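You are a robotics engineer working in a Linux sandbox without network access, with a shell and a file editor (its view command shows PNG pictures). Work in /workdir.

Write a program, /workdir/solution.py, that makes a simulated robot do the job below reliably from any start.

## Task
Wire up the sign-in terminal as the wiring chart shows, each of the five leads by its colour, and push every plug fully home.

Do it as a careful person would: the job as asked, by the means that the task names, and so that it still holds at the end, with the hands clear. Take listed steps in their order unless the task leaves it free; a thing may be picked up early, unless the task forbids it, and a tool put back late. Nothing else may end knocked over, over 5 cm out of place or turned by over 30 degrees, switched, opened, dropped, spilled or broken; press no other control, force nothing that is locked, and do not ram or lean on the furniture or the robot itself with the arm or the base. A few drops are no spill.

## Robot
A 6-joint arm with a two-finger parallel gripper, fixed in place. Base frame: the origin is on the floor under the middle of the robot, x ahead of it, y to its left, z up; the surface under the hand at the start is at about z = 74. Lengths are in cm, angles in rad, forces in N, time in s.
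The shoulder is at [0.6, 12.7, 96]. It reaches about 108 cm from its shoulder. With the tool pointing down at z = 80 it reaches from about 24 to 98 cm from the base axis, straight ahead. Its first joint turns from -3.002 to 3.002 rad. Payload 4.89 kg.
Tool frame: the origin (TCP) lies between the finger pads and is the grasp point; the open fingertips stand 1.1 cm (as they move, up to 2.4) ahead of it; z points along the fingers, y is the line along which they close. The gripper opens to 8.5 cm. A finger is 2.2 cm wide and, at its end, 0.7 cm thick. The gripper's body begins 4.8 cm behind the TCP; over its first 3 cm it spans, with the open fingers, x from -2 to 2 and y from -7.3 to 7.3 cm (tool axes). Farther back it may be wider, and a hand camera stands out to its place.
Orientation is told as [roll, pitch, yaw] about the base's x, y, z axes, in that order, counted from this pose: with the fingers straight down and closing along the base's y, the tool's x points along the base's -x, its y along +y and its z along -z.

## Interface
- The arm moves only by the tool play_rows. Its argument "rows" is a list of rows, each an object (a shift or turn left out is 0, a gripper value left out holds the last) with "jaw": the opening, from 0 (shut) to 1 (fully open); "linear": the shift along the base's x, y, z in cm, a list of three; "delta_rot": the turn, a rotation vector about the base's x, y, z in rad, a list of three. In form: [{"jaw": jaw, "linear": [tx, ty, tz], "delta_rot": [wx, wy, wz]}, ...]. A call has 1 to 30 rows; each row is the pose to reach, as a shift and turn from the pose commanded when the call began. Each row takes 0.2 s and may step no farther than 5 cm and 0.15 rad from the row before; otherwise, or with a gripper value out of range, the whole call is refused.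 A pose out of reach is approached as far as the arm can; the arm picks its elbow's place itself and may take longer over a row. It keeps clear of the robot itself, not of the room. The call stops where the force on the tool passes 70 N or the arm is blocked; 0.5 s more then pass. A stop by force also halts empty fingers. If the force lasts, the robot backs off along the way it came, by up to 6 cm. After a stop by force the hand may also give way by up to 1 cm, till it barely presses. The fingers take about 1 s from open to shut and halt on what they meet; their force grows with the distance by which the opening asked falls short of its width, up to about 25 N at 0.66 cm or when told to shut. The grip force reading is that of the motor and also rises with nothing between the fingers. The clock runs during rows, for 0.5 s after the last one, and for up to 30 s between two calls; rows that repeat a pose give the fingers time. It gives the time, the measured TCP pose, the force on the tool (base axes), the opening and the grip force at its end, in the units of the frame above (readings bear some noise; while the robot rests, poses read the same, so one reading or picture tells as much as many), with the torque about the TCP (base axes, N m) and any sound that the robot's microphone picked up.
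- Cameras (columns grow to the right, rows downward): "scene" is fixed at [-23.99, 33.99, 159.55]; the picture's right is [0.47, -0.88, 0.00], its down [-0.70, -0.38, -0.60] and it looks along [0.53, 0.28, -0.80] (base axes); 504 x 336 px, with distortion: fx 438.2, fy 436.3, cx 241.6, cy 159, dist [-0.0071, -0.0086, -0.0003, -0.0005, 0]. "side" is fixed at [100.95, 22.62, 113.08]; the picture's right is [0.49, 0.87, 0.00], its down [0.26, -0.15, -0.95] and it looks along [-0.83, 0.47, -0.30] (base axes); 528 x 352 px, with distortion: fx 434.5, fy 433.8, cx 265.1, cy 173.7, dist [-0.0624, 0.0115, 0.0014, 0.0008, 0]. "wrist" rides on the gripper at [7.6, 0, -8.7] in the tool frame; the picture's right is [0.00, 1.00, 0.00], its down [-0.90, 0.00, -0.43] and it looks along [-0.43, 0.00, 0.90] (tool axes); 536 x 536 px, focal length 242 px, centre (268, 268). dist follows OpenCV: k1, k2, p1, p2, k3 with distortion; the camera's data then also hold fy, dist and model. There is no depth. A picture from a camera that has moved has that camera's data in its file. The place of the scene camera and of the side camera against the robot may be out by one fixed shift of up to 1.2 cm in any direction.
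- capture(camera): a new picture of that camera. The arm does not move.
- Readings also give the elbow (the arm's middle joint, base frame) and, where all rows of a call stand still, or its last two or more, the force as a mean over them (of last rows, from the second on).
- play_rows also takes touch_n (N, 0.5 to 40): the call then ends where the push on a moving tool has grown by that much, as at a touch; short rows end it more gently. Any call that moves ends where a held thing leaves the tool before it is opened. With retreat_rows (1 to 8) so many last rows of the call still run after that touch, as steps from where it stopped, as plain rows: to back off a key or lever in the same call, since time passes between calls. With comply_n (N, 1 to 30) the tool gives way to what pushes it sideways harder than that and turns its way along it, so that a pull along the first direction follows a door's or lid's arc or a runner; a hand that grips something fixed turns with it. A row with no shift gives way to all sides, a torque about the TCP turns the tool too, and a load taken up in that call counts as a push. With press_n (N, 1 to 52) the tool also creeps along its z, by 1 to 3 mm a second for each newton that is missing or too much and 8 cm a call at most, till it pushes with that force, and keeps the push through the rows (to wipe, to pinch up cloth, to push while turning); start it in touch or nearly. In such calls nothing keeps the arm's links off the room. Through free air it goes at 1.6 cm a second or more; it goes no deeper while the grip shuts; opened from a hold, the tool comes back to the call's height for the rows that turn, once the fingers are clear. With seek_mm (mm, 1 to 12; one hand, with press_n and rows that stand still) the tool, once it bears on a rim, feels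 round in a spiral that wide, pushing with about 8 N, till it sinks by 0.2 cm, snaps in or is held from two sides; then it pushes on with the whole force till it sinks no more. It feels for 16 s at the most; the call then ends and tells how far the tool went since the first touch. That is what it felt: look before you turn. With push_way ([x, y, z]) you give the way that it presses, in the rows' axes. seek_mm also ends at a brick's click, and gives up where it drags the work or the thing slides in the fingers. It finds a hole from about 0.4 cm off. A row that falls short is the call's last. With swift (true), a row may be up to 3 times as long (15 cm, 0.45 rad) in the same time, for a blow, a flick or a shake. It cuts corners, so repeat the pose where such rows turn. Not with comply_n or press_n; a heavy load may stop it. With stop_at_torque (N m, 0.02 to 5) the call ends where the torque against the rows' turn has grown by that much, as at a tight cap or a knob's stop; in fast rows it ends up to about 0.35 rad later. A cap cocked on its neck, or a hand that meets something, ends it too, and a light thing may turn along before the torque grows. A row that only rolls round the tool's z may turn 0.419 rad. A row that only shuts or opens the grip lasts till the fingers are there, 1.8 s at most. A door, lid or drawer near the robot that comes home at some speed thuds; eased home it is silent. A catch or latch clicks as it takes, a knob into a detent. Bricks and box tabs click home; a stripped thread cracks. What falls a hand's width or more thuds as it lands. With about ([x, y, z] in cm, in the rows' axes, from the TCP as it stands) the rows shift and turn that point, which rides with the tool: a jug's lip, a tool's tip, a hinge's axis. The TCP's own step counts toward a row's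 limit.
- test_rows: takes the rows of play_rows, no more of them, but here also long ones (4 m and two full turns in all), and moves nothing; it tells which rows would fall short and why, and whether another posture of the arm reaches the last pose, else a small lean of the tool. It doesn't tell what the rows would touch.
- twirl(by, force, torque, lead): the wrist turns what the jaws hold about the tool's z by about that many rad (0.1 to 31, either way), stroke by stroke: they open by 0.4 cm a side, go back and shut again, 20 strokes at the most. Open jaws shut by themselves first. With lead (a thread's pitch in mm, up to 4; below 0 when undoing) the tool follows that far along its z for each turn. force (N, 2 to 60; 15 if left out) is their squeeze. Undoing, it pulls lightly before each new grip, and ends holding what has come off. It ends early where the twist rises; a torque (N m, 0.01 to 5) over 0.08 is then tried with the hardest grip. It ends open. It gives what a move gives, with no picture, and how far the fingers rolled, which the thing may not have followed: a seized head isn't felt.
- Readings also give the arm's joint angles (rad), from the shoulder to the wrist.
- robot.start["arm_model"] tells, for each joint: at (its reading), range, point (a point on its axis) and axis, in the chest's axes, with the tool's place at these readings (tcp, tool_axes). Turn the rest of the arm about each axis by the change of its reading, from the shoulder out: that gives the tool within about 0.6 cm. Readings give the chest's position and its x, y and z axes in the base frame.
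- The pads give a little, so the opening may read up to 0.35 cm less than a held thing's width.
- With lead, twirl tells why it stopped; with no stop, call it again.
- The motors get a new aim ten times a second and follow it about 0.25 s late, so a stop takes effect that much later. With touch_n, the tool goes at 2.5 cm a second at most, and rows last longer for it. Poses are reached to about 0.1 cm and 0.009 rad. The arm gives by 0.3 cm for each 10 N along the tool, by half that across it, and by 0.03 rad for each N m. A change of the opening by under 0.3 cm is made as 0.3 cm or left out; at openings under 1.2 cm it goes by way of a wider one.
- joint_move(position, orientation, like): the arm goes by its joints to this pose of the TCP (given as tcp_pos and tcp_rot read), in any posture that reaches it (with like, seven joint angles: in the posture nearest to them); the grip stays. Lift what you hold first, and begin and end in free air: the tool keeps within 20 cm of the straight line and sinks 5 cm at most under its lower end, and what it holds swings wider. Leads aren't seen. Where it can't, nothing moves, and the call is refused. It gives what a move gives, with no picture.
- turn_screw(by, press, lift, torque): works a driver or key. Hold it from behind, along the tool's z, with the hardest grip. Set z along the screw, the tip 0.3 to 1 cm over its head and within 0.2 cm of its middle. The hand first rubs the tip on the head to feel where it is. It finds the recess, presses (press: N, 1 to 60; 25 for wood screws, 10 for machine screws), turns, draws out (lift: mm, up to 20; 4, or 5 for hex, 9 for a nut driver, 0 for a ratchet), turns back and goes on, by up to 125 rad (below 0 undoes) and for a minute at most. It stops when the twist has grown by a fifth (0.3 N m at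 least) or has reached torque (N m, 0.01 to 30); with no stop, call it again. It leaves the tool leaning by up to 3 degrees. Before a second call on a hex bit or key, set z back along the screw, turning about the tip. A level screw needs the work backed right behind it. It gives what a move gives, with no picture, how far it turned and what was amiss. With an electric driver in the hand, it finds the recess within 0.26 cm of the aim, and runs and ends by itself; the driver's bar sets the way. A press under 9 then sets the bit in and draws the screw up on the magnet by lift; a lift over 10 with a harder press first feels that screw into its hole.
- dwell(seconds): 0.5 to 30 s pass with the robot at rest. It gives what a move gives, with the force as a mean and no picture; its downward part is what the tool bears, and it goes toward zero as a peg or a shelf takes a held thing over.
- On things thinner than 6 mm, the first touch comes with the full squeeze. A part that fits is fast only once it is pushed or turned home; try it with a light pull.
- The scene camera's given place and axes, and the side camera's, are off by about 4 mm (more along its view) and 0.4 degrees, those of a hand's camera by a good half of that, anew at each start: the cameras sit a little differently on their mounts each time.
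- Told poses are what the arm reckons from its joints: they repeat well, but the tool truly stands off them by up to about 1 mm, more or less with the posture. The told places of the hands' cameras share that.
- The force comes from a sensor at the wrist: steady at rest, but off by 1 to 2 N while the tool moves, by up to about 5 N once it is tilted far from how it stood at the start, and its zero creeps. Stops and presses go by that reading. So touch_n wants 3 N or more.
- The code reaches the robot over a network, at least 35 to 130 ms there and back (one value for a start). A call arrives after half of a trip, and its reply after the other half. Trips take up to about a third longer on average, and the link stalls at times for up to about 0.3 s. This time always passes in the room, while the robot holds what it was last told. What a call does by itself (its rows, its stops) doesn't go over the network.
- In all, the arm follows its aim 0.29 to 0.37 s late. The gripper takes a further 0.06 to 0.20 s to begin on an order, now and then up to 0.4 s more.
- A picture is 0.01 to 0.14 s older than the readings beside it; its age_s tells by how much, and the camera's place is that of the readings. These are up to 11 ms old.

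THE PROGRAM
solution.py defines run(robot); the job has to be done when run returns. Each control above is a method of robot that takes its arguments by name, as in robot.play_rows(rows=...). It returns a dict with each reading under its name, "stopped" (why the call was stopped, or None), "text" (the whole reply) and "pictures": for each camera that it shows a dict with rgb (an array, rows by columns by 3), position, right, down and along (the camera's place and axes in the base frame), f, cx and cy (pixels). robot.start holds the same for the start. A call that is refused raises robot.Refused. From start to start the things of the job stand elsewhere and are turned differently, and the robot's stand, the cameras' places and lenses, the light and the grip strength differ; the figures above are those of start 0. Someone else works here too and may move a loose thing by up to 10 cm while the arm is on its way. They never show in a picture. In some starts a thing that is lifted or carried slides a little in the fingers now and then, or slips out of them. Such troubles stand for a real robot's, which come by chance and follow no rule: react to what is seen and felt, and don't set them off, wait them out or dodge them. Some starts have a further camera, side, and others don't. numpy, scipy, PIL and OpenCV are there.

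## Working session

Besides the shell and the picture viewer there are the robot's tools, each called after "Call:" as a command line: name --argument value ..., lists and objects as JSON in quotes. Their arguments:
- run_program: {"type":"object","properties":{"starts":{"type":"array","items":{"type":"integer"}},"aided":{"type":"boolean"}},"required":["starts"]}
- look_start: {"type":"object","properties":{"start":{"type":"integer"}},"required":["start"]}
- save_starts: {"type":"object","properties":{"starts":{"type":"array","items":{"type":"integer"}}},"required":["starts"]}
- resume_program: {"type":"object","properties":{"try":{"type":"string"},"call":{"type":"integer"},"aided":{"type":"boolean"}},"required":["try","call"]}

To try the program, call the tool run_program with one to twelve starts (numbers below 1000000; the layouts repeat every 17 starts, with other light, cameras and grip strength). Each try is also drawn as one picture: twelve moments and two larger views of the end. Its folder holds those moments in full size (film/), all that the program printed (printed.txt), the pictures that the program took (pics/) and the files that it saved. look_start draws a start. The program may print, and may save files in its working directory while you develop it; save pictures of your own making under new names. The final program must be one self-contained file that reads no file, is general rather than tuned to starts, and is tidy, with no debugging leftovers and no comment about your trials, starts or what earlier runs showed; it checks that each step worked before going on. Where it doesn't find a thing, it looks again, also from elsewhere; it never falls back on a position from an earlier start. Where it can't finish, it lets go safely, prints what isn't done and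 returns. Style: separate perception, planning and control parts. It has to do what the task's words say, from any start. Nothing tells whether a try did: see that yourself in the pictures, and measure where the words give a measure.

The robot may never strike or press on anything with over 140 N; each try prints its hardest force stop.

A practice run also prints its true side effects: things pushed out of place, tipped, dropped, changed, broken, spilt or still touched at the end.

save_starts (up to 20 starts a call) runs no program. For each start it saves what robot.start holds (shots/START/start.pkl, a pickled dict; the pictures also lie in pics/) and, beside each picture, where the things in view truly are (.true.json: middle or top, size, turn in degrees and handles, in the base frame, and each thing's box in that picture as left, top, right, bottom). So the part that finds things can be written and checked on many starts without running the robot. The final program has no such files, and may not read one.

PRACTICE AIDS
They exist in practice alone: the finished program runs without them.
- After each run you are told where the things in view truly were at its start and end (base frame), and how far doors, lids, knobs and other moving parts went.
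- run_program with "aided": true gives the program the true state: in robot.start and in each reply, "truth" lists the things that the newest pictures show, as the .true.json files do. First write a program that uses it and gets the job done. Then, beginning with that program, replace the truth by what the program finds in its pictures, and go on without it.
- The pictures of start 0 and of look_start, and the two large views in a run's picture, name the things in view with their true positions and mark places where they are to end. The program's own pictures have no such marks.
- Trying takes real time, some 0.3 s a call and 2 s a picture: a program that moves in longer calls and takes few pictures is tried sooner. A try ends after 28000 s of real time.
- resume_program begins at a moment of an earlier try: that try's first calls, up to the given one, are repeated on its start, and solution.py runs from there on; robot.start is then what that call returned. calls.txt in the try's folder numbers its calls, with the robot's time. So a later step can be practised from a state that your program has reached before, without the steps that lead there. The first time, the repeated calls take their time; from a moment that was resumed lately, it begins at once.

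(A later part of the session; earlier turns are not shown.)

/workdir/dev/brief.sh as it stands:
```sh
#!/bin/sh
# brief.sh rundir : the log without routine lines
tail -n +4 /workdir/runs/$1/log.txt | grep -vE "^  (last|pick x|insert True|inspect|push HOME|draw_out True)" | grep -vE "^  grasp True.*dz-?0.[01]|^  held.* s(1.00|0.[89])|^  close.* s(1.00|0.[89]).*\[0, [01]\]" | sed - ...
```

```bash
cd /workdir; cat src/p4_plan.py src/p5_control.py
```

```text
# ======================================================================================================================
# Planning
# ======================================================================================================================

class Arm:
    """The arm's kinematics, to tell which poses it reaches."""
    JOINT_MARGIN = 0.15

    def __init__(self, start):
        model, chest = start['arm_model'], np.array(start['chest axes'])
        turning = np.any(model['axis'], axis=1)
        self.points = start['chest position'] + np.array(model['point'])[turning] @ chest
        self.axes = unit(np.array(model['axis'])[turning] @ chest)
        self.play = (np.array(model['range']).T - model['at']).T[turning]
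        self.start = Pose.of(start)

    def azimuth(self, position):
        return np.arctan2(*(position - self.points[0])[1::-1])

    def turned_to(self, position, heading, lean=0.0, roll=0.0):
        """A pose with that turn of the heading which lies in the range of the wrist."""
        return Pose(position, nearest_turn(heading, self.azimuth(position) - 0.2), lean, roll)

    def forward(self, changes):
        """The tool's position and axes and the Jacobian, with the joints turned by so much from the start."""
        rotation, shift, points, axes = np.eye(3), np.zeros(3), [], []
        for point, axis, turn in zip(self.points, self.axes, Rotation.from_rotvec(self.axes * changes[:, None]).as_matrix()):
            points.append(rotation @ point + shift)
            axes.append(rotation @ axis)
            rotation, shift = rotation @ turn, shift + rotation @ (point - turn @ point)
        position = rotation @ self.start.position + shift
        return position, rotation @ self.start.axes, np.hstack([np.cross(axes, position - points), axes]).T

    def reaches(self, pose):
        swing = self.azimuth(pose.position) - self.azimuth(self.start.position)
        changes = np.array([swing, 0, 0, 0, 0, swing - pose.heading + self.start.heading])
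        for _ in range(25):
            position, axes, jacobian = self.forward(changes)
            error = np.concatenate([pose.position - position, Rotation.from_matrix(pose.axes @ axes.T).as_rotvec()])
            if np.abs(error).max() < 0.003:
                return np.all((changes > self.play[:, 0] + self.JOINT_MARGIN) & (changes < self.play[:, 1] - self.JOINT_MARGIN))
            step = np.linalg.lstsq(jacobian, error, rcond=1e-5)[0]
            changes += step / max(1, np.abs(step).max() / 0.4)
        return False

    def within_reach(self, pose):
        """The pose, drawn in toward the base if the arm does not reach that far."""
        poses = (pose.shifted(-distance * level(self.azimuth(pose.position))) for distance in range(0, 24, 2))
        return next((pose for pose in poses if self.reaches(pose)), pose)


@lru_cache(None)
def gripper_cloud(opening):
    """Points all over the gripper and its camera, in the tool frame."""
    camera = CAMERA_IN_TOOL + cuboid((-2.5, 2.5), (-3, 3), (-3, 1.5))
    return np.concatenate([np.linspace(first, second, 7) for part in (*gripper_parts(opening), camera)
                           for first, second in itertools.combinations(part, 2)])


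@dataclass(frozen=True)
class Grip:
    """Where the fingers shut, and how far they are open when they come down."""
    pose: Pose
    opening: float


CONNECT, DRAW = 'connect', 'draw'


@dataclass(frozen=True)
class Task:
    """A port and its loose plug (None if it is not in sight), to CONNECT or first to DRAW into the open."""
    action: str
    port: Port
    plug: Plug


class Planner:
    """Chooses what to do next, and the poses for it."""
    LOW_GRIP, HIGH_GRIP = 0.12, 0.45
    PAD_SETBACK = 0.7
    CARRY_HEIGHT = 5.0
    TOPPLE_ROLL = 0.9

    def __init__(self, arm, station):
        self.arm, self.station, self.row = arm, station, station.row
        self.random = np.random.default_rng(0)
        self.cable_grips_tried = []
        self.attempts = {colour: [] for colour in COLOURS}

    def is_clear(self, pose, opening, plugs=()):
        """Whether the gripper can come straight down to this pose."""
        cloud = pose.to_base(gripper_cloud(round(opening, 1)))
        return (all(self.station.clearance(cloud + lift * UP) > 0.15 for lift in (0, 1, 2, 3))
                and all(plug.clearance(cloud) > 0.1 for plug in plugs)
                and self.arm.reaches(pose) and self.arm.reaches(pose.shifted(6 * UP)))

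    def above_table(self, pose, opening, height):
        """The pose, raised until no part of the gripper is lower than this over the table while the fingers shut."""
        lowest = min(pose.to_base(gripper_cloud(round(width, 1)))[:, 2].min() for width in (opening, 1.0))
        return pose.shifted(max(self.row.table + height - lowest, 0) * UP)

    def pose_for(self, held, front):
        """The pose that has the held plug level, pointing into the boxes, with the front of its body at a place."""
        lean = np.arctan2(held.axes[2, 0], -held.axes[0, 0])
        return self.arm.turned_to(front, self.row.heading, lean).placing(held.front, front)

    def stand_off(self, held, port):
        """The pose in which the held plug waits in front of its port."""
        return self.pose_for(held, port.position - 9 * self.row.inward + (self.CARRY_HEIGHT - PORT_HEIGHT) * UP)

    def home_pose(self, held, port):
        """The pose in which the held plug is fully home, or None if the gripper does not get there."""
        pose = self.pose_for(held, self.station.seated(port).front)
        cloud = pose.to_base(gripper_cloud(round(held.width + 0.8, 1)))
        points = self.row.coordinates(cloud)
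        is_free = all(np.maximum(low - points, points - high).max(1).min() > 0.05 for low, high in self.station.boxes)
        return pose if is_free and pose.lean < 0.75 and self.arm.reaches(pose) else None

    def grip_at(self, plug, lean, gap, height):
        opening = plug.width + 2 * gap
        pad_end = plug.place([BODY_LENGTH / 2 - self.PAD_SETBACK - PAD_HALF_WIDTH * np.cos(lean), 0,
                              self.LOW_GRIP - plug.height / 2 + PAD_HALF_WIDTH * np.sin(lean)])
        pose = self.arm.turned_to(pad_end, plug.heading, lean + plug.rise).placing(fingertip(plug.width) * UP, pad_end)
        return Grip(self.above_table(pose, opening, height), opening)

    def plug_grip(self, plug, port, lead_views, others):
        """A grip with which the plug can be taken and put into the port, or None."""
        covered, cable_beside = surroundings(lead_views, plug)
        if (covered and self.attempts[plug.colour].count(DRAW) < 4) or abs(plug.rise) > 0.4:
            return None
        for lean, gap in itertools.product((0.22, 0.33, 0.45, 0.55) if cable_beside else (0.33, 0.22, 0.45, 0.55, 0.62), (0.6, 0.35)):
            grip = self.grip_at(plug, lean, gap, self.HIGH_GRIP if cable_beside else self.LOW_GRIP)
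            if self.is_clear(grip.pose, grip.opening, others) and self.home_pose(squared(plug.in_tool(grip.pose)), port):
                return grip
        return None

    def seated_grip(self, plug):
        """A grip on a plug that stands in its port, or None."""
        grips = (self.grip_at(plug, lean, 0.5, 0) for lean in (0.33, 0.45, 0.55, 0.62))
        return next((grip for grip in grips if self.is_clear(grip.pose, grip.opening)), None)

    def lies_free(self, plug, port, overview):
        """Whether a plug can be picked, without lifting a wired lead that may then be carried along."""
        attempts, points = self.attempts[plug.colour], overview.lead_points(plug.colour)
        behind = points[(np.linalg.norm(points - plug.centre, axis=1) < 9) & ((points - plug.centre) @ plug.axes[:, 0] < 0)]
        under_wired = np.any(overview.room(self.station.wired, behind) < 0.4)
        if (under_wired and attempts.count(DRAW) < 2) or attempts[-2:] == [CONNECT, CONNECT]:
            return False
        others = [other for other in overview.plugs if other is not plug]
        return self.plug_grip(plug, port, overview.lead_views, others) is not None

    def next_task(self, overview):
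        """Finish a lead that is begun; else take the lead nearest the boxes, before other leads hang over it."""
        options = []
        for colour in COLOURS:
            ports = self.station.open_ports(colour)
            plugs = sorted((plug for plug in overview.plugs if plug.colour == colour), key=lambda plug: plug.centre @ self.row.right)
            if not ports:
                continue
            depths = [-self.row.coordinates(plug.centre)[1] for plug in plugs]
            cost = 5 * max(len(self.attempts[colour]) - 2, 0) + (0.5 * np.mean(depths or [20]) if len(ports) == 2 else -10)
            if len(plugs) < len(ports):
                options.append((cost + 10, Task(DRAW, ports[0], None)))
                ports = ports[::-1] if plugs and plugs[0].axes[:, 0] @ self.row.right > 0 else ports
            for plug, port, depth in zip(plugs, ports, depths):
                if self.lies_free(plug, port, overview):
                    span = min((np.linalg.norm(other.centre - port.position) for other in plugs if other is not plug), default=36)
                    options.append((cost + 0.5 * max(32 - span, 0) - 0.02 * span, Task(CONNECT, port, plug)))
                else:
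                    options.append((cost + (-2 if depth < 5.5 else 3), Task(DRAW, port, plug)))
        return min(options, key=lambda option: option[0])[1]

    def record(self, task):
        """Keep count of what has been tried since a lead last got a plug in."""
        colour = task.port.colour
        self.attempts[colour] = [] if task.port.filled else [*self.attempts[colour], task.action]

    def lead_end(self, overview, colour):
        """The best guess at where a plug is that is not in sight: the part of its lead farthest from the other end."""
        points = overview.lead_points(colour)
        if not len(points):
            return None
        known = ([plug.centre for plug in overview.plugs if plug.colour == colour]
                 + [port.position for port in self.station.ports if port.colour == colour and port.filled]
                 + [points[cdist(points, points).sum(1).argmin()]])
        along = overview.along_lead(colour, known[0], points)
        return points[np.where(along < 1.5 * CABLE_LENGTH, along, -along).argmax()]

    def cable_grip(self, place, heading, end, others):
        """A grip on a cable that lies along this heading, facing the lead's end if it can; or None."""
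        heading += np.pi * (level(heading) @ (end - place) < 0)
        for turn, tilt, lean in itertools.product((0, np.pi), (0, 0.15), (0, 0.15)):
            roll = tilt * np.sign(level(heading + turn + np.pi / 2) @ self.row.inward)
            pose = self.arm.turned_to(place, heading + turn, lean, roll).placing(fingertip(1.0) * UP, place - UP)
            pose = self.above_table(pose, 1.0, 0.0)
            if self.is_clear(pose, 1.6, others):
                return Grip(pose, 1.6)
        return None

    def draw(self, spots, end, colour, overview):
        """How to draw a lead's end into the open by the cable: the grip and the pose to let go at; or None."""
        spots = [spot for spot in spots if np.linalg.norm(spot[1] - end) > 4]
        if not spots:
            return None
        shifts = np.array([distance * level(heading) for distance in (7, 11, 16, 22) for heading in np.arange(24) * np.pi / 12])
        doubts = np.array([1 - score for score, _, _ in spots])[:, None]
        places = np.array([place for _, place, _ in spots])[:, None]
        along = overview.along_lead(colour, end, places[:, 0])[:, None]
        lengths = np.minimum(along, 1.25 * np.linalg.norm(places - end, axis=-1))
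        tried = sum(np.linalg.norm(places - place, axis=-1) < 2 for place in self.cable_grips_tried)
        trailing, goals = end + 0 * shifts, places + shifts
        for share in np.linspace(0, 1, 16):
            rope = trailing - places - share * shifts
            trailing = trailing - unit(rope) * np.maximum(np.linalg.norm(rope, axis=-1, keepdims=True) - lengths[..., None], 0)
        others = set(COLOURS) - {colour}
        hooks_wired, stays_under = (overview.room(self.station.wired, np.linspace(start, goals, 16)).min(0) < 1.2
                                    for start in (places + 0 * shifts, trailing))
        depth, goal_depth = -self.row.coordinates(trailing)[..., 1], -self.row.coordinates(goals)[..., 1]
        costs = (np.maximum(10 - depth, 0) + 0.3 * np.maximum(depth - 24, 0) - np.minimum(overview.room(others, trailing), 3.5)
                 + 5 * np.maximum(0.1 - unit(trailing - goals) @ self.row.inward, 0)
                 + np.maximum(6 - np.linalg.norm(trailing - end, axis=-1), 0)
                 + 8 * hooks_wired + 3 * stays_under + 5 * doubts + 1.5 * tried + 0.15 * lengths + 0.04 * np.linalg.norm(shifts, axis=1) + self.random.uniform(0, 0.4, depth.shape))
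        allowed = (goal_depth > 8) & (goal_depth < 32) & (np.abs(self.row.coordinates(goals)[..., 0]) < 42)
        for port in self.station.ports:
            if port.colour == colour and port.filled:
                slack = np.maximum(CABLE_LENGTH - 1.15 * along, np.linalg.norm(places - port.position, axis=-1) - 1)
                allowed &= np.linalg.norm(goals - port.position, axis=-1) < slack
        costs[~allowed] = np.inf
        for index in costs.min(1).argsort():
            grip = self.cable_grip(*spots[index][1:], end, overview.plugs)
            for choice in costs[index].argsort()[:10] if grip else []:
                before, after = end - places[index, 0], trailing[index, choice] - goals[index, choice]
                turn = np.clip(np.arctan2(np.cross(before, after)[2], before @ after), -1.2, 1.2)
                goal = replace(grip.pose.shifted(shifts[choice]), heading=grip.pose.heading + turn)
                if allowed[index, choice] and self.is_clear(goal, grip.opening):
                    return grip, goal
        return None

    def place_on_lead(self, overview, colour, end):
        """Some place on a lead, a short way from its end."""
        points = overview.lead_points(colour)
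        points = points[np.abs(np.linalg.norm(points - end, axis=1) - 13) < 8]
        return self.random.choice(points) if len(points) else end

    def resting_pose(self, held, port, overview):
        """A pose that lays the held plug down in an open place in front of its port; askew if it has to tip over."""
        right = self.row.coordinates(port.position)[0]
        places = self.row.place(cuboid(right - np.sign(right) * np.arange(0, 10), np.arange(-20, -9), (held.height / 2 + 0.1,)))
        place = places[np.minimum(overview.room(set(COLOURS) - {port.colour}, places), 3).argmax()]
        upright = self.pose_for(held, place + BODY_LENGTH / 2 * self.row.inward)
        rolls = () if held.fits_port else (-self.TOPPLE_ROLL, self.TOPPLE_ROLL)
        askew = [self.above_table(replace(upright, roll=roll).placing(held.centre, place), 3.0, self.HIGH_GRIP) for roll in rolls]
        return next((pose for pose in askew if self.is_clear(pose, 3.0)), self.above_table(upright, 3.0, self.LOW_GRIP))


def squared(held):
    """A plug in the tool frame, as the pads centre it and square it up."""
    forward = unit(held.axes[:, 0] * [1, 0, 1])
    return replace(held, centre=held.centre * [1, 0, 1], axes=np.array([forward, (0, 1, 0), np.cross(forward, (0, 1, 0))]).T)

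# ======================================================================================================================
# Control
# ======================================================================================================================

class Push(Enum):
    HOME, ON_RIM, JAMMED, FAILED = range(4)


class Hand:
    """The gripper with its camera. Every move starts from the measured pose, so that errors do not add up."""
    ROWS_PER_CALL = 20
    GIVE = 0.018

    def __init__(self, robot):
        self.robot, self.reading = robot, robot.start
        self.mount = np.zeros(6)

    @property
    def pose(self):
        return Pose.of(self.reading)

    @property
    def opening(self):
        return self.reading['gripper_width']

    def move(self, target, step=4.0, turn=0.13, opening=None, **options):
        """Go straight to a pose, by at most `step` and `turn` a row. Tells whether the tool got there."""
        start = self.pose
        swing = np.linalg.norm([target.heading - start.heading, target.lean - start.lean, target.roll - start.roll])
        count = int(max(np.linalg.norm(target.position - start.position) / step, swing / turn)) + 1
        poses = [start.towards(target, min(number / count, 1)) for number in range(1, count + 2)]
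        jaw = {} if opening is None else {'jaw': opening / FULL_OPENING}
        for chunk in np.array_split(poses, len(poses) // self.ROWS_PER_CALL + 1):
            base = self.pose
            rows = [{'linear': (pose.position - base.position).tolist(),
                     'delta_rot': Rotation.from_matrix(pose.axes @ base.axes.T).as_rotvec().tolist(), **jaw}
                    for pose in chunk]
            self.reading = self.robot.play_rows(rows=rows, **options)
            if self.reading['stopped'] or np.linalg.norm(self.pose.position - chunk[-1].position) > 0.7:
                return False
        return abs(self.pose.heading - target.heading) < 0.05

    def shift(self, shift, **options):
        return self.move(self.pose.shifted(shift), **options)

    def feel_towards(self, target, force=4.0):
        """Go slowly to a pose. Tells whether the tool got there without touching anything."""
        return self.move(target, step=0.4, touch_n=force)

    def draw_towards(self, target):
        """Go to a pose with a lead in the fingers. Tells whether the tool got there without the lead catching."""
        return self.move(target, step=1, turn=0.1, touch_n=6)

    def set_opening(self, *openings):
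        """Take the fingers through these openings to the last one. Tells whether no force stopped that."""
        self.reading = self.robot.play_rows(rows=[{'jaw': opening / FULL_OPENING} for opening in (*openings, *openings[-1:] * 2)])
        return not self.reading['stopped']

    def shut(self):
        """Shut the fingers slowly, so that they do not ride up hard on a cable."""
        return self.set_opening(*np.arange(self.opening - 0.35, 0.9, -0.35), 0)

    def holds(self, plug):
        return abs(self.opening - plug.width) < 0.1

    def nudge(self, shift):
        """Shift the aim a little, also against a load."""
        self.reading = self.robot.play_rows(rows=[{'linear': shift.tolist()}] * 2)

    def push(self, held, seated, rim_force):
        """Push the held plug straight on to its seat in small steps, and ease off again. Tells how that ended.

        A socket gives way as the force grows and ends with a snap; its rim does not give at all."""
        direction = seated.axes[:, 0]
        at_rest, outcome = self.reading['wrist_force'] @ direction, None
        light_depth, snapped = -np.inf, False
        while outcome is None:
            self.nudge(0.12 * direction)
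            depth = (self.pose.to_base(held.front) - seated.front) @ direction
            force = at_rest - self.reading['wrist_force'] @ direction
            snapped = snapped or self.heard_snap
            light_depth = depth if force < 6.5 else light_depth
            if snapped:
                outcome = Push.HOME if force > 16 or depth > 0.7 else None
            elif depth > 0.7 or self.reading['stopped']:
                outcome = Push.FAILED
            elif force > rim_force and depth - light_depth < 0.09 and depth < 0.4 - held.kind.tip:
                outcome = Push.ON_RIM
            elif force > rim_force + 13:
                outcome = Push.ON_RIM if depth < 0.4 - held.kind.tip else Push.JAMMED
        self.nudge(-self.GIVE * force * direction)
        return outcome

    @property
    def heard_snap(self):
        return any(line.startswith('heard') and 'snap' in line for line in self.reading['text'].splitlines())

    def look(self):
        return View(self.robot.capture(camera='wrist')['pictures']['wrist'], self.mount, self.pose, self.opening)
```

```bash
cd /workdir; cat src/p6_job.py; cat dev/tail.py
```

```text
# ======================================================================================================================
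# The job
# ======================================================================================================================

# Viewpoints: the camera's row coordinates, then the tool's heading off the row's, its lean and its roll.
CHART_VIEWPOINTS = ((5, -15, 24, 0.0, 1.0, 0.0), (-7, -16, 22, -0.1, 1.05, 0.0))
STATION_VIEWPOINTS = ((-22, -16, 27, 0.3, 0.45, 0.0), (-36, -16, 26, -0.1, 0.45, 0.2), (-34, -17, 14, -0.3, 0.6, 0.0),
                      (-20, -17, 14, 0.35, 0.6, -0.25), (-7, -17, 13, -0.3, 0.65, 0.25), (7, -17, 13, 0.3, 0.65, -0.25),
                      (20, -17, 14, -0.35, 0.6, 0.25), (33, -17, 14, 0.2, 0.6, 0.0), (31, -17, 25, -0.1, 0.45, 0.0),
                      (17, -14, 27, -0.3, 0.3, 0.3), (0, -10, 38, 0.0, -0.15, 0.0))
TABLE_VIEWPOINTS = ((21, -22, 36, 0.0, 0.05, 0.0), (-21, -22, 36, 0.0, 0.05, 0.0))
FURTHER_VIEWPOINTS = ((-21, -31, 34, 0.0, -0.2, 0.0), (21, -31, 34, 0.0, -0.2, 0.0))
CLOSE_OFFSETS = ((-7, -10), (7, -10), (0, 0))
SEARCH_OFFSETS = ((0, 0), (0, -0.28), (0, 0.28), (0.24, -0.14), (-0.24, -0.14), (0.24, 0.14), (-0.24, 0.14), (0, -0.55), (0, 0.55))
SEARCH_PITCHES = (0, 0.06, -0.06, 0.12, -0.12)


class Job:
    """Leads the hand through the work, and checks each step before the next."""
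    MOST_TASKS = 45
    SEARCH_HEIGHT, TRAVEL_HEIGHT = 38.0, 11.5

    def __init__(self, robot):
        self.robot, self.hand, self.arm = robot, Hand(robot), Arm(robot.start)
        self.row = self.station = self.planner = self.overview = None

    def do(self):
        self.find_row()
        self.survey()
        for _ in range(self.MOST_TASKS):
            if all(port.filled for port in self.station.ports) and self.inspect():
                return
            self.look_over_table()
            task = self.planner.next_task(self.overview)
            if task.action == CONNECT:
                task = self.connect(task)
            if task.action == DRAW:
                self.draw_out(task.port.colour, task.plug)
            self.planner.record(task)
        raise JobError('too many attempts')

    # Looking

    def travel(self, pose, opening=None):
        """Go to a pose by a way that is clear of the boxes and the leads."""
        def raised(low):
            return low.shifted(max(self.row.table + self.TRAVEL_HEIGHT - low.position[2], 0) * UP)

        if raised(self.hand.pose).position[2] > self.hand.pose.position[2] + 1:
            self.hand.move(raised(self.hand.pose), step=3)
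        there = self.hand.move(raised(pose), opening=opening)
        return there and (raised(pose).position[2] < pose.position[2] + 0.1 or self.hand.move(pose, step=2))

    def look_from(self, viewpoint):
        *coordinates, turn, lean, roll = viewpoint
        place = self.row.point(*coordinates)
        pose = self.arm.turned_to(place, self.row.heading + turn, lean, roll).placing(CAMERA_IN_TOOL, place)
        self.travel(self.arm.within_reach(pose))
        return self.hand.look()

    def look_at_leads(self, viewpoint):
        return LeadView(self.look_from(viewpoint), self.station)

    def look_closely(self, place):
        right, inward, _ = self.row.coordinates(place)
        return [self.look_at_leads((right + across, min(inward + ahead, -3), 21, 0, 0.15, 0)) for across, ahead in CLOSE_OFFSETS]

    def look_over_table(self):
        """Find the loose plugs; from further places too if one is missing."""
        lead_views = []
        for viewpoints in (TABLE_VIEWPOINTS, FURTHER_VIEWPOINTS):
            lead_views += [self.look_at_leads(viewpoint) for viewpoint in viewpoints]
            self.overview = Overview(lead_views, self.station)
            if self.overview.is_complete:
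                return

    def find_row(self):
        """Find the terminal from above: over the leads as the fixed camera shows them, then all round."""
        height = ROUGH_TABLE_HEIGHT + self.SEARCH_HEIGHT
        spot = colourful_spot(View(self.robot.start['pictures']['scene']))
        places = [60 * level(azimuth) for azimuth in (0.9, 1.6, 0.2, -0.6, -1.4)]
        self.hand.shift(max(height - self.hand.pose.position[2], 0) * UP, opening=FULL_OPENING)
        for place, turn in itertools.product(([] if spot is None else [spot]) + places, (0, 0.7, -0.7)):
            place = np.array([*place[:2], height])
            self.hand.move(self.arm.within_reach(self.arm.turned_to(place, self.arm.azimuth(place) + turn, 0.3)))
            self.row = find_terminal(self.hand.look())
            if self.row:
                return
        raise JobError('the terminal is not in sight')

    def survey(self):
        """Calibrate the camera, read the chart and measure the ports; look again from elsewhere while something is missing."""
        self.travel(self.arm.turned_to(self.row.point(0, -10, self.SEARCH_HEIGHT), self.row.heading, 0.3))
        chart_views, views, wiring = [], [], None
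        for offset in ((0, 0, 0), (4, -2, 1), (-4, 1, 2), (8, -4, 0)):
            def look_from_all(viewpoints):
                return [self.look_from(np.add(viewpoint, (*offset, 0, 0, 0))) for viewpoint in viewpoints]

            chart_views = chart_views if wiring else look_from_all(CHART_VIEWPOINTS)
            views += look_from_all(STATION_VIEWPOINTS)
            mount = calibrate_mount(chart_views + views[-len(STATION_VIEWPOINTS):])
            if mount is None:
                continue
            self.hand.mount = mount
            chart_views, views = ([view.remounted(mount) for view in group] for group in (chart_views, views))
            wiring = wiring or read_wiring(chart_views, self.row)
            self.station = wiring and find_station(chart_views + views, self.row, wiring)
            if self.station:
                self.row, self.planner = self.station.row, Planner(self.arm, self.station)
                return
        raise JobError('not all ports were found' if wiring else 'the chart could not be read')

    def inspect(self):
        """Look at every port from above, and push home a plug that stands out. Tells whether all were right."""
        ports, faults = sorted(self.station.ports, key=lambda port: port.position @ self.row.right), []
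        for pair in zip(ports[::2], ports[1::2]):
            right = np.mean([self.row.coordinates(port.position)[0] for port in pair])
            lead_views = [self.look_at_leads((right + across, -4, 21, 0, 0.15, 0)) for across in (-3, 3)]
            for port in pair:
                seated = self.station.seated(port)
                plug = max((fit_plug(lead_views, replace(seated, on_side=on_side), SEATED_SPREAD)
                            for on_side in {False, port.kind.is_round}), key=lambda plug: plug.support)
                if plug.support < 0.45 or (seated.centre - plug.centre) @ self.row.inward > 0.2:
                    faults.append((port, plug))
        for port, plug in faults:
            port.filled = False
            if plug.support >= 0.45:
                self.push_again(plug, port)
        return not faults

    # Handling

    def grasp(self, grip):
        """Come down on a grip from just above it and shut the fingers. Tells whether nothing was in their way."""
        self.hand.move(grip.pose.shifted(1.5 * UP), step=2)
        self.hand.feel_towards(grip.pose)
        return self.hand.pose.position[2] < grip.pose.position[2] + 0.4 and self.hand.shut()

    def let_go(self):
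        self.hand.set_opening(min(max(self.hand.opening + 0.9, 1.6), FULL_OPENING))
        self.hand.shift(-5 * self.hand.pose.axes[:, 2], step=1.5)

    def pick(self, plug, grip):
        """Shut the fingers on a plug if it is still in its place. Gives it in the tool frame, or None."""
        if not self.travel(grip.pose.shifted(6 * UP), grip.opening):
            return None
        last_look = fit_plug([LeadView(self.hand.look(), self.station)], plug, LYING_SPREAD / 10, reaches=(0.3, 0.2))
        if last_look.support < 0.5 or np.linalg.norm(last_look.centre - plug.centre) > 0.25:
            return None
        if self.grasp(grip):
            plug = min(plug, plug.turned_over(), key=lambda plug: abs(plug.width - self.hand.opening))
            if self.hand.holds(plug):
                return squared(plug.in_tool(self.hand.pose))
        self.let_go()
        return None

    def examine(self, rough, port):
        """Measure a loose plug from close by. Gives the plug and a grip on it; either may be None."""
        lead_views = self.look_closely(rough.centre)
        sheet = Sheet.around(rough.centre, self.row.right, -self.row.inward, 12, 12, 0.1)
        plugs = spot_plugs(lead_views, sheet, rough.colour, rough.kind)
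        if not plugs:
            return None, None
        plug = fit_lying_plug(lead_views, min(plugs, key=lambda plug: np.linalg.norm(plug.centre - rough.centre)))
        others = [other for other in self.overview.plugs if other is not rough]
        return plug, self.planner.plug_grip(plug, port, lead_views, others) if plug.support > 0.6 else None

    def connect(self, task):
        """Pick a loose plug and put it into its port. Gives the task, changed to DRAW if the plug does not come free."""
        plug, grip = self.examine(task.plug, task.port)
        if not grip:
            return Task(DRAW, task.port, plug) if plug else task
        held = self.pick(plug, grip)
        if held is None:
            return task
        if (self.hand.draw_towards(grip.pose.shifted(self.planner.CARRY_HEIGHT * UP))
                and self.hand.draw_towards(self.planner.stand_off(held, task.port))):
            self.plug_in(held, task.port)
        elif self.hand.shut() and self.hand.holds(held):
            self.put_back(grip)
            return Task(DRAW, task.port, plug)
        else:
            self.let_go()
        return task

    def put_back(self, grip):
        """Take a lead that has caught on something back to where it was picked."""
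        self.hand.move(grip.pose.shifted((self.hand.pose.position - grip.pose.position) @ UP * UP), step=1, turn=0.1)
        self.hand.feel_towards(grip.pose.shifted(0.2 * UP))
        self.let_go()

    def plug_in(self, held, port):
        """Push the held plug home from in front of its port; lay it down if that fails."""
        for rim_force in (12, 18) if held.fits_port else ():
            held = self.measure_held(held)
            if held.support < 0.5:
                break
            port.filled = self.insert(held, port, rim_force)
            if port.filled or not self.hand.holds(held):
                break
            self.hand.move(self.planner.stand_off(held, port), step=1)
        if self.hand.opening > 0.2 and not port.filled:
            pose = self.planner.resting_pose(held, port, self.overview)
            if self.hand.draw_towards(pose.shifted(3 * UP)):
                self.hand.feel_towards(pose)
        self.let_go()

    def measure_held(self, held):
        """How the plug sits in the fingers now."""
        plug = fit_plug([LeadView(self.hand.look(), self.station)], held.in_base(self.hand.pose), HELD_SPREAD, is_held=True)
        return squared(plug.in_tool(self.hand.pose))

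    def insert(self, held, port, rim_force):
        """Try round the port while the tip meets its rim, and other pitches while it jams. Tells whether it is home."""
        inward, seated = self.row.inward, self.station.seated(port)
        homes = [home for pitch in SEARCH_PITCHES if (home := self.planner.home_pose(held.pitched(pitch), port))]
        offsets, outcome = [right * self.row.right + up * UP for right, up in SEARCH_OFFSETS], None
        if not (homes and self.hand.draw_towards(homes[0].shifted(-(held.kind.tip + 2) * inward))):
            return False
        while homes and offsets and outcome != Push.FAILED:
            self.hand.move(homes[0].shifted(offsets[0] - (held.kind.tip + 0.4) * inward), step=0.4)
            outcome = self.hand.push(held, seated, rim_force) if self.hand.holds(held) else Push.FAILED
            if outcome == Push.HOME:
                return True
            self.hand.shift(-(0.5 if outcome == Push.ON_RIM else held.kind.tip) * inward, step=0.25)
            (offsets if outcome == Push.ON_RIM else homes).pop(0)
        self.hand.shift(-2.5 * inward, step=0.4)
        return False

    def push_again(self, plug, port):
        """Push home a plug that stands out of its port; if it does not go, take it out and put it in anew."""
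        grip = self.planner.seated_grip(plug)
        held = grip and self.pick(plug, grip)
        if held is None:
            return
        port.filled = self.hand.push(held, self.station.seated(port), 12) == Push.HOME
        if port.filled:
            self.let_go()
        else:
            self.hand.shift(-3 * self.row.inward, step=0.4)
            self.hand.move(self.planner.stand_off(held, port), step=1)
            self.plug_in(held, port)

    def draw_out(self, colour, plug):
        """Draw a plug into the open by its cable. Tells whether the cable was moved."""
        end = plug.centre if plug else self.planner.lead_end(self.overview, colour)
        if end is None:
            return False
        plan = self.planner.draw(spot_cable(self.overview.lead_views, self.overview.sheet, colour), end, colour, self.overview)
        place = plan[0].pose.position if plan else self.planner.place_on_lead(self.overview, colour, end)
        place = self.row.point(*self.row.coordinates(place)[:2], CABLE_RADIUS)
        sheet = Sheet.around(place, self.row.right, -self.row.inward, 20, 16, 0.08)
        plan = self.planner.draw(spot_cable(self.look_closely(place), sheet, colour), end, colour, self.overview)
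        if plan is None:
            return False
        grip, goal = plan
        self.planner.cable_grips_tried.append(grip.pose.position * [1, 1, 0] + place * UP)
        if not (self.travel(grip.pose.shifted(6 * UP), grip.opening) and self.grasp(grip) and self.hand.opening > 0.05):
            self.let_go()
            return False
        if not (self.hand.shift(1.5 * UP, step=1) and self.hand.draw_towards(goal.shifted(1.5 * UP))):
            self.put_back(grip)
            return False
        self.hand.feel_towards(goal.shifted(0.4 * UP))
        self.let_go()
        return True

    def withdraw(self):
        """Leave the hand empty and clear of everything."""
        if self.row:
            self.look_from((0, -25, 30, 0, 0.3, 0))


def run(robot):
    job = Job(robot)
    try:
        job.do()
    except (JobError, robot.Refused) as error:
        ports = [port.name for port in job.station.ports if not port.filled] if job.station else ['all']
        print(f'Not done ({error}). Ports without their plug: {", ".join(ports)}')
    job.withdraw()

# ---- dev tail
import pickle as _pickle, time as _time
np.set_printoptions(precision=2, suppress=True, linewidth=200)
def log(*a):
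    with open('log.txt', 'a') as f: print(' '.join(map(str, a)).replace('np.float64', '').replace('array', ''), file=f)
_N = [0]
_TRUTH = [None]
def _look(self):
    r = self.robot.capture(camera='wrist')
    v = View(r['pictures']['wrist'], self.mount, self.pose, self.opening)
    _TRUTH[0] = r.get('truth'); v.number = _N[0]
    shot = dict(v.shot); shot['png'] = cv2.imencode('.png', shot.pop('rgb'))[1]
    p = self.pose
    _pickle.dump(dict(shot=shot, mount=self.mount, tool=(p.position, p.heading, p.lean, p.roll), opening=self.opening, truth=r.get('truth')), open('v%03d.pkl' % _N[0], 'wb'))
    _N[0] += 1
    return v
Hand.look = _look
_move = Hand.move
def _logged_move(self, target, *a, **k):
    ok = _move(self, target, *a, **k)
    if not ok and not ('touch_n' in k and k['touch_n'] < 5):
        log('   move short', _t(), target.position, round(target.heading, 2), 'at', self.pose.position, round(self.pose.heading, 2), (self.reading['stopped'] or '')[:80], [l for l in self.reading['text'].split('\n') if 'reach' in l], self.reading['wrist_force'])
    return ok
Hand.move = _logged_move
class _Spy:
    def __init__(self, robot): self._r = robot
    def __getattr__(self, n): return getattr(self._r, n)
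    def play_rows(self, **k):
        r = self._r.play_rows(**k)
        if r['stopped'] and 'limit' in r['stopped']: log('   STOP t%.0f' % r['time_s'], r['stopped'][:80], k['rows'][-1].keys())
        for l in r['text'].split('\n'):
            if l.startswith('heard') and 'snap' not in l: log('   t%.0f' % r['time_s'], l[:100])
        return r
_hand_init = Hand.__init__
Hand.__init__ = lambda s, robot: _hand_init(s, _Spy(robot))
_KIND = dict(blue=KINDS[0], red=KINDS[0], yellow=KINDS[1], green=KINDS[2], black=KINDS[3])
_JOB = [None]
def _true(p):
    best = None
    for t in _TRUTH[0] or []:
        if t['name'] == p.colour + ' plug':
            h = np.radians(t['yaw'] + 90); c = np.array(t['centre']) + level(h) * (BOOT_LENGTH - _KIND[p.colour].tip) / 2
            if best is None or np.linalg.norm(c - p.centre) < best[0]: best = (np.linalg.norm(c - p.centre), c, h, t)
    if best is None: return ''
    return 'err %s h%.0f tilt %s z%s' % ((p.centre - best[1]) @ p.axes, np.degrees(nearest_turn(p.heading - best[2], 0)), best[3].get('tilt'), best[3]['foot_top_z'])
def _desc(p):
    if p is None: return 'None'
    return '%s %s h%.0f r%.0f roll%.0f s%.2f' % (p.colour, _JOB[0].row.coordinates(p.centre).round(1), np.degrees(p.heading), np.degrees(p.rise), np.degrees(np.arcsin(p.axes[2, 1])), p.support) + ' SIDE' * p.on_side
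def _held(h):
    return 'None' if h is None else 'x%.2f z%.2f lean%.1f s%.2f' % (h.centre[0], h.centre[2], np.degrees(np.arctan2(h.axes[2, 0], -h.axes[0, 0])), h.support)
def _wrap(owner, name, after=None, before=None):
    f = getattr(owner, name) if owner else globals()[name]
    def g(*a, **k):
        if before: before(*a, **k)
        r = f(*a, **k)
        if after: after(r, *a, **k)
        return r
    if owner: setattr(owner, name, g)
    else: globals()[name] = g
def _t(): return 't%.0f v%d' % (_JOB[0].hand.reading['time_s'], _N[0])
_wrap(Job, '__init__', lambda r, s, robot: _JOB.__setitem__(0, s))
_wrap(None, 'calibrate_mount', lambda r, v: log('mount', None if r is None else list(r.round(4))))
_wrap(None, 'read_wiring', lambda r, *a: log('wiring', r and ' '.join(c for _, c, _ in sorted(r, key=lambda l: TERMINAL_LABELS.index(l[0]))), r and all(TERMINAL_LABELS.index(a) == DEVICE_NAMES.index(b) for a, _, b in r)))
def _st(r, *a):
    log('station', r and (r.row.origin, round(np.degrees(r.row.heading), 2), [(round(float(r.row.coordinates(p.position)[0]), 2), KINDS.index(p.kind), round(float(p.box_height), 1)) for p in r.ports]))
    if r: _pickle.dump((r.row.origin, r.row.heading, [(p.name, p.position, KINDS.index(p.kind), p.box_height, p.colour) for p in r.ports]), open('station.pkl', 'wb'))
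_wrap(None, 'find_station', _st)
_wrap(Planner, 'next_task', lambda r, s, o: log('TASK', _t(), r.port.name, 'DRAW' if r.action == DRAW else 'connect', _desc(r.plug), 'seen', len(o.plugs), 'of', sum(not p.filled for p in s.station.ports), 'setbacks', len(s.attempts[r.port.colour])))
_IN = [None]
def _fit(r, lvs, guess, spread, **k):
    if 'reaches' in k: log('  last', ((r.centre - guess.centre) @ guess.axes), 's%.2f' % r.support)
    elif spread is SEATED_SPREAD: log('  inspect', r.colour, r.on_side, (r.centre - guess.centre) @ guess.axes, 's%.2f' % r.support, _true(r))
    elif spread is HELD_SPREAD: _IN.append(_true(r) + ' rise %.0f' % np.degrees(r.rise))
_wrap(None, 'fit_plug', _fit)
_wrap(None, 'fit_lying_plug', lambda r, lvs, g: log('  close', _desc(r), _true(r), 'cov/beside', [int(x) for x in surroundings(lvs, r)]))
_wrap(Job, 'grasp', lambda r, s, g: log('  grasp', r, 'lean%.2f roll%.2f open%.1f' % (g.pose.lean, g.pose.roll, g.opening), 'dz%.2f' % (s.hand.pose.position - g.pose.position)[2], 'w', s.hand.opening, s.hand.reading['finger_force']))
_wrap(Job, 'pick', lambda r, *a: log('  pick', _held(r)))
_wrap(Job, 'measure_held', lambda r, s, h: log('  held', _t(), _held(r), _IN[-1], 'w', s.hand.opening))
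_wrap(Job, 'insert', lambda r, s, home, *a: log('  insert', r))
_P = []
def _nudged(r, h, shift):
    _P.append('%.2f/%.0f%s' % ((h.pose.to_base(_IN[0][0].front) - _IN[0][1].front) @ _JOB[0].row.inward, -np.array(h.reading['wrist_force']) @ _JOB[0].row.inward, '*' if h.heard_snap else ''))
_wrap(Hand, 'nudge', _nudged)
def _pushed(r, h, held, seated, f):
    p = held.in_base(h.pose)
    log('  push', r.name, (p.front - seated.front)[[0, 2]], 'r%.0f' % np.degrees(p.rise), ' '.join(x for x in _P if not x.endswith(('/0', '/-0', '/1', '/-1')))); _P.clear()
_wrap(Hand, 'push', _pushed, lambda h, held, seated, f: _IN.__setitem__(0, (held, seated)))
_wrap(Planner, 'draw', lambda r, s, spots, end, c, o: log('  drawplan', len(spots), 'end', s.row.coordinates(end).round(1), r and (s.row.coordinates(r[0].pose.position).round(1), round(r[0].pose.heading, 2), s.row.coordinates(r[1].position).round(1), round(r[1].heading, 2))))
_wrap(Job, 'draw_out', lambda r, *a: log('  draw_out', r))
_wrap(Planner, 'resting_pose', lambda r, *a: log('  lay_down roll', r.roll))
_wrap(Job, 'put_back', lambda r, *a: log('  put_back', r))
_wrap(Job, 'push_again', lambda r, s, p, port: log('  push_again', port.name, port.filled))
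_wrap(Job, 'withdraw', lambda r, s: log('END', _t(), 'cpu%.0f' % _time.process_time(), [p.name for p in s.station.ports if not p.filled] if s.station else None))
```

```bash
cd /workdir; dev/brief.sh 022_start25 150; ls runs/022_start25 | head -30; ls runs/022_start25/film
```

```text
TASK t68 v16 POWER DRAW black [-22. -2.8 0.6] h176 r-4 s0.98 seen 10 of 10 sb0
 drawplan 9 end [-22. -2.8 0.6] [-10.3, -4.1, 2.6], 3.14, [-10.3, -26.1, 2.6], 1.96
TASK t114 v21 CHIME DRAW green [-29.5 -9.3 0.6] h150 r-0 s1.00 seen 10 of 10 sb0
 drawplan 4 end [-29.5 -9.3 0.6] [-21.5, -14.7, 2.5], 2.62, [-25.6, -30.1, 2.5], 1.66
TASK t172 v28 PRINTER connect blue [ 3.8 -15.8 0.6] h30 r-0 s1.00 seen 10 of 10 sb0
TASK t249 v37 BADGE PRINTER DRAW blue [-29.2 -21.7 0.7] h119 r0 s1.00 seen 9 of 9 sb0
 drawplan 4 end [-29.2 -21.7 0.7] [-23.7, -29.2, 2.5], 2.44, [-13.1, -26.4, 2.5], 3.21
TASK t302 v44 BADGE PRINTER connect blue [-22.4 -27. 0.8] h-174 r1 s1.00 seen 9 of 9 sb1
TASK t374 v51 POWER PACK DRAW black [-16.3 -1.6 0.9] h147 r-4 s0.79 seen 8 of 8 sb1
 drawplan 12 end [-16.3 -1.6 0.9] [ -9.5, -20.3, 2.5], 0.87, [ 11.7, -25.9, 2.5], 1.44
TASK t416 v56 DOOR CHIME connect green [ 2.2 -11.6 0.6] h69 r0 s1.00 seen 8 of 8 sb1
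TASK t487 v63 CHIME connect green [-14.4 -18.6 0.6] h165 r0 s0.99 seen 7 of 7 sb0
TASK t556 v70 POWER PACK connect black [ 11.5 -12.7 0.7] h119 r-3 s0.95 seen 6 of 6 sb2
 pick None
TASK t586 v76 POWER PACK connect black [10.8 -9.6 0.7] h116 r-3 s1.00 seen 6 of 6 sb3
 held t620 v81 x-0.02 z2.90 lean30.9 s0.58 err [-0.03 -0.02 0.01] h-0 tilt 93 z[78.3, 79.7] rise 1 w 1.4
TASK t656 v83 POWER DRAW black [ 14. -12.6 1. ] h165 r-6 s0.91 seen 5 of 5 sb0
 drawplan 5 end [ 14. -12.6 1. ] [ 26.8, -14.1, 2.5], 3.14, [ 36.4, -19.6, 2.5], 2.92
TASK t697 v88 POWER DRAW black [ 22.6 -17.4 0.6] h-151 r1 s1.00 seen 5 of 5 sb1
 drawplan 21 end [ 22.6 -17.4 0.6] [ 30. , -14.1, 2.5], 3.32, [ 39.5, -19.6, 2.5], 2.66
TASK t737 v93 POWER connect black [ 29.7 -23.8 0.6] h-117 r-1 s1.00 seen 5 of 5 sb2
TASK t812 v100 NETWORK BOX connect yellow [ 17.8 -17. 0.6] h11 r1 s1.00 seen 4 of 4 sb0
TASK t879 v107 NET DRAW yellow [ -6.3 -27.8 0.7] h-149 r0 s0.84 seen 3 of 3 sb0
 drawplan 8 end [ -6.3 -27.8 0.7] [ 1.1, -23.6, 2.5], 3.49, [ 10.7, -29.1, 2.5], 2.78
TASK t917 v112 NET DRAW yellow [ 2.1 -28.2 0.7] h174 r1 s0.93 seen 3 of 3 sb1
 drawplan 14 end [ 2.1 -28.2 0.7] [ 7.4, -28.7, 2.5], 2.79, [ 29.4, -28.7, 2.5], 2.88
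TASK t962 v117 NET DRAW yellow [ 24. -30.1 0.6] h-169 r-0 s0.81 seen 3 of 3 sb2
 drawplan 10 end [ 24. -30.1 0.6] [ 28.7, -29.4, 2.5], 2.97, [ 38.2, -23.8, 2.5], 3.29
TASK t1005 v122 NET DRAW yellow [ 34.3 -28.2 0.6] h-138 r0 s1.00 seen 3 of 3 sb3
 drawplan 8 end [ 34.3 -28.2 0.6] [ 40.9, -24. , 2.5], 0.35, [ 18.9, -24. , 2.5], 1.55
TASK t1054 v127 NET DRAW yellow [ 20.3 -32.8 0.6] h-62 r-0 s1.00 seen 3 of 3 sb4
 drawplan 11 end [ 20.3 -32.8 0.6] [ 19.7, -25.6, 2.5], -2.09, [ 10.1, -20.1, 2.5], -1.42
TASK t1105 v132 NET DRAW yellow [ 13.1 -27. 0.6] h-40 r1 s1.00 seen 3 of 3 sb5
 drawplan 14 end [ 13.1 -27. 0.6] [ 16.7, -18.3, 2.5], 2.79, [ 38.7, -18.3, 2.5], 1.83
TASK t1148 v137 NET connect yellow [ 25.2 -17.1 0.6] h-124 r0 s0.90 seen 3 of 3 sb6
 close yellow [ 25.1 -17.2 0.4] h-125 r1 s0.89 err [ 0.04 0.16 -0.37] h-0 tilt 90 z[74.0, 75.6] [1, 0]
 held t1187 v142 x-0.49 z2.68 lean20.7 s0.71 err [ 0.21 0. -0.2 ] h-1 tilt 84 z[78.4, 80.2] rise -2 w 1.4
 push JAMMED [-0. -0.06] r-1 -0.81/2 -0.78/3 -0.67/6 -0.64/7 -0.53/8 -0.44/8 -0.44/11 -0.43/15 -0.43/18 -0.42/21 -0.37/24 -0.35/25 -0.33/14
 push JAMMED [-0.02 -0.04] r-4 -1.49/-2 -0.80/2 -0.72/4 -0.68/5 -0.65/8 -0.63/9 -0.56/12 -0.45/11 -0.44/16 -0.43/19 -0.39/20 -0.36/24 -0.35/9
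TASK t1278 v144 CARD READER DRAW red [ 5.9 -2.1 0.9] h-175 r-4 s0.44 seen 2 of 2 sb0
 drawplan 4 end [ 5.9 -2.1 0.9] [ 25.3, -10.8, 2.5], 3.32, [ 36.3, -29.9, 2.5], 2.95
TASK t1323 v149 CARD READER DRAW red [ 4.2 -10.1 0.7] h-164 r-2 s1.00 seen 2 of 2 sb1
 drawplan 13 end [ 4.2 -10.1 0.7] [ 15.3, -15.8, 2.5], 2.27, [ 26.6, -27.1, 2.5], 2.06
TASK t1368 v156 CARD READER connect red [ 16.4 -18.9 0.6] h176 r1 s1.00 seen 2 of 2 sb2
TASK t1442 v163 READER connect red [ 11.5 -28.9 0.6] h-23 r2 s0.99 seen 1 of 1 sb0
END t1525 v179 cpu165 []
calls.txt
film
film.png
log.txt
pics
printed.txt
solution.py
station.pkl
v000.pkl
v001.pkl
v002.pkl
v003.pkl
v004.pkl
v005.pkl
v006.pkl
v007.pkl
v008.pkl
v009.pkl
v010.pkl
v011.pkl
v012.pkl
v013.pkl
v014.pkl
v015.pkl
v016.pkl
v017.pkl
v018.pkl
v019.pkl
v020.pkl
v021.pkl
00_0s.png
01_46s.png
02_103s.png
03_180s.png
04_259s.png
05_366s.png
06_505s.png
07_704s.png
08_917s.png
09_1137s.png
10_1328s.png
11_1525s.png
```

```bash
cd /workdir; cat dev/lib.py
```

```text
import glob, os
_src=''.join(open(f).read() for f in sorted(glob.glob('/workdir/src/p*.py')))
open('/workdir/dev/core.py','w').write(_src)
from core import *
import core, pickle, json, sys, time
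np.set_printoptions(precision=2,suppress=True,linewidth=170)
def save(n,im): cv2.imwrite('/workdir/v/'+n+'.png',np.ascontiguousarray(im[:,:,::-1]) if im.ndim==3 else im)
def toolpose(shot):
    M=np.array([shot['right'],shot['down'],shot['along']]).T
    N=np.array([[0,1,0],[-.9026,0,-.4305],[-.4305,0,.9026]]).T
    R=M@N.T; h,p,r=Rotation.from_matrix(R@TOOL_DOWN).as_euler('ZYX')
    return Pose(shot['position']-R@np.array([7.56,0,-8.7]),h,-p,r)
def pv(f,mount=np.zeros(6),opening=8.5):
    s=pickle.load(open(f,'rb'))['pictures']['wrist']; return View(s,mount,toolpose(s),opening)
def grid(ims,n):
    h=max(i.shape[0] for i in ims); w=max(i.shape[1] for i in ims)
    ims=[np.pad(i if i.ndim==3 else np.dstack([i]*3),((0,h-i.shape[0]),(0,w-i.shape[1]),(0,0))) for i in ims]
    ims+=[ims[0]*0]*(-len(ims)%n)
    return np.vstack([np.hstack(ims[i:i+n]) for i in range(0,len(ims),n)])
def rundir(n,s): return glob.glob(f'/workdir/runs/*_start{s}')and [d for d in sorted(glob.glob(f'/workdir/runs/*_start{s}')) if n is None or int(os.path.basename(d)[:3])==n][-1]
def lv(d,i,mount=None):
    r=pickle.load(open(f'{d}/v{i:03d}.pkl','rb')); s=r['shot']; s['rgb']=cv2.imdecode(s['png'],1)
    v=View(s,r['mount'] if mount is None else mount,Pose(*r['tool']),r['opening']); v.truth=r['truth']; return v
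FACE=[77,67,67,67,72,67,67,72,67,67,77,67,77,67,67,67,77]
CX=[26,31,36,36,41,36,36,41,31,46,36,36,31,36,46,41,36]
OFF={'BADGE PRINTER':-31.5,'CARD READER':-19.5,'PRINTER':-9.55,'READER':-4.75,'CHIME':0.05,'NET':4.85,'POWER':9.65,'DOOR CHIME':18.34,'NETWORK BOX':26.84,'POWER PACK':35.34}
WIRING=list(zip(TERMINAL_LABELS,('blue','red','green','yellow','black'),DEVICE_NAMES))
KIND=dict(blue=KINDS[0],red=KINDS[0],yellow=KINDS[1],green=KINDS[2],black=KINDS[3])
def true_station(s,filled=()):
    row=Row(np.array([CX[s%17],FACE[s%17],74.]),np.pi/2)
    return Station(row,[Port(n,row.point(OFF[n],0,3),KIND[c],7.5 if 'BADGE' in n else 6,c,n in filled) for l,c,d in WIRING for n in (l,d)])
def true_plugs(T):
    out=[]
    for t in T:
        if t['name'].endswith(' plug'):
            c=t['name'].split()[0]; h=np.radians(t['yaw']+90); k=KIND[c]
            out.append(Plug(c,k,np.array(t['centre'])+level(h)*(BOOT_LENGTH-k.tip)/2,attitude(h,0,0)))
    return out
PAL=np.array([[255,255,255],[255,0,0],[230,200,0],[0,200,0],[0,0,255],[0,0,0],[190,190,220]],np.uint8)
def drawplug(view,p,half=40,k=5,img=None):
    c=view.project(p.centre).round().astype(int); im=np.pad(view.rgb if img is None else img,((200,200),(200,200),(0,0)))
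    c=np.clip(c,-100,636); im=im[c[1]+200-half:c[1]+200+half,c[0]+200-half:c[0]+200+half]
    im=cv2.resize(im,None,fx=k,fy=k,interpolation=cv2.INTER_CUBIC)
    for part in [p.body,p.ends[0]]:
        q=(view.project(part)-c+half+.5)*k-.5
        cv2.polylines(im,[cv2.convexHull((q*16).astype(np.int32))],True,(255,0,255),1,cv2.LINE_AA,4)
    return im
def station_of(d,filled=()):
    o,h,ps=pickle.load(open(d+'/station.pkl','rb'))
    return Station(Row(o,h),[Port(n,p,KINDS[k],bh,c,n in filled) for n,p,k,bh,c in ps])
import re
def closes(d):
    """(first view number, colour, row coords, line) of each close look in a log"""
    out=[]; L=open(d+'/log.txt').read().split('\n')
    for a,b in zip(L,L[1:]):
        if a.startswith('TASK') and b.startswith('  close'):
            out.append((int(re.search(r' v(\d+) ',a)[1]),b.split()[1],np.array(re.search(r'\[(.*?)\]',b)[1].split(),float),b))
    return out
def tasks(d):
    """(view number after overview, port name, kind, row coords or None, ports filled before, lines) per task"""
    out=[]; filled=[]
    for block in open(d+'/log.txt').read().split('TASK ')[1:]:
        m=re.match(r't\d+ v(\d+) ([A-Z ]+?) (DRAW|connect) (\w+)(?: \[(.*?)\])?',block)
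        out.append((int(m[1]),m[2],m[3],m[5] and np.array(m[5].split(),float),tuple(filled),block))
        if 'insert True' in block: filled.append(m[2])
    return out
```

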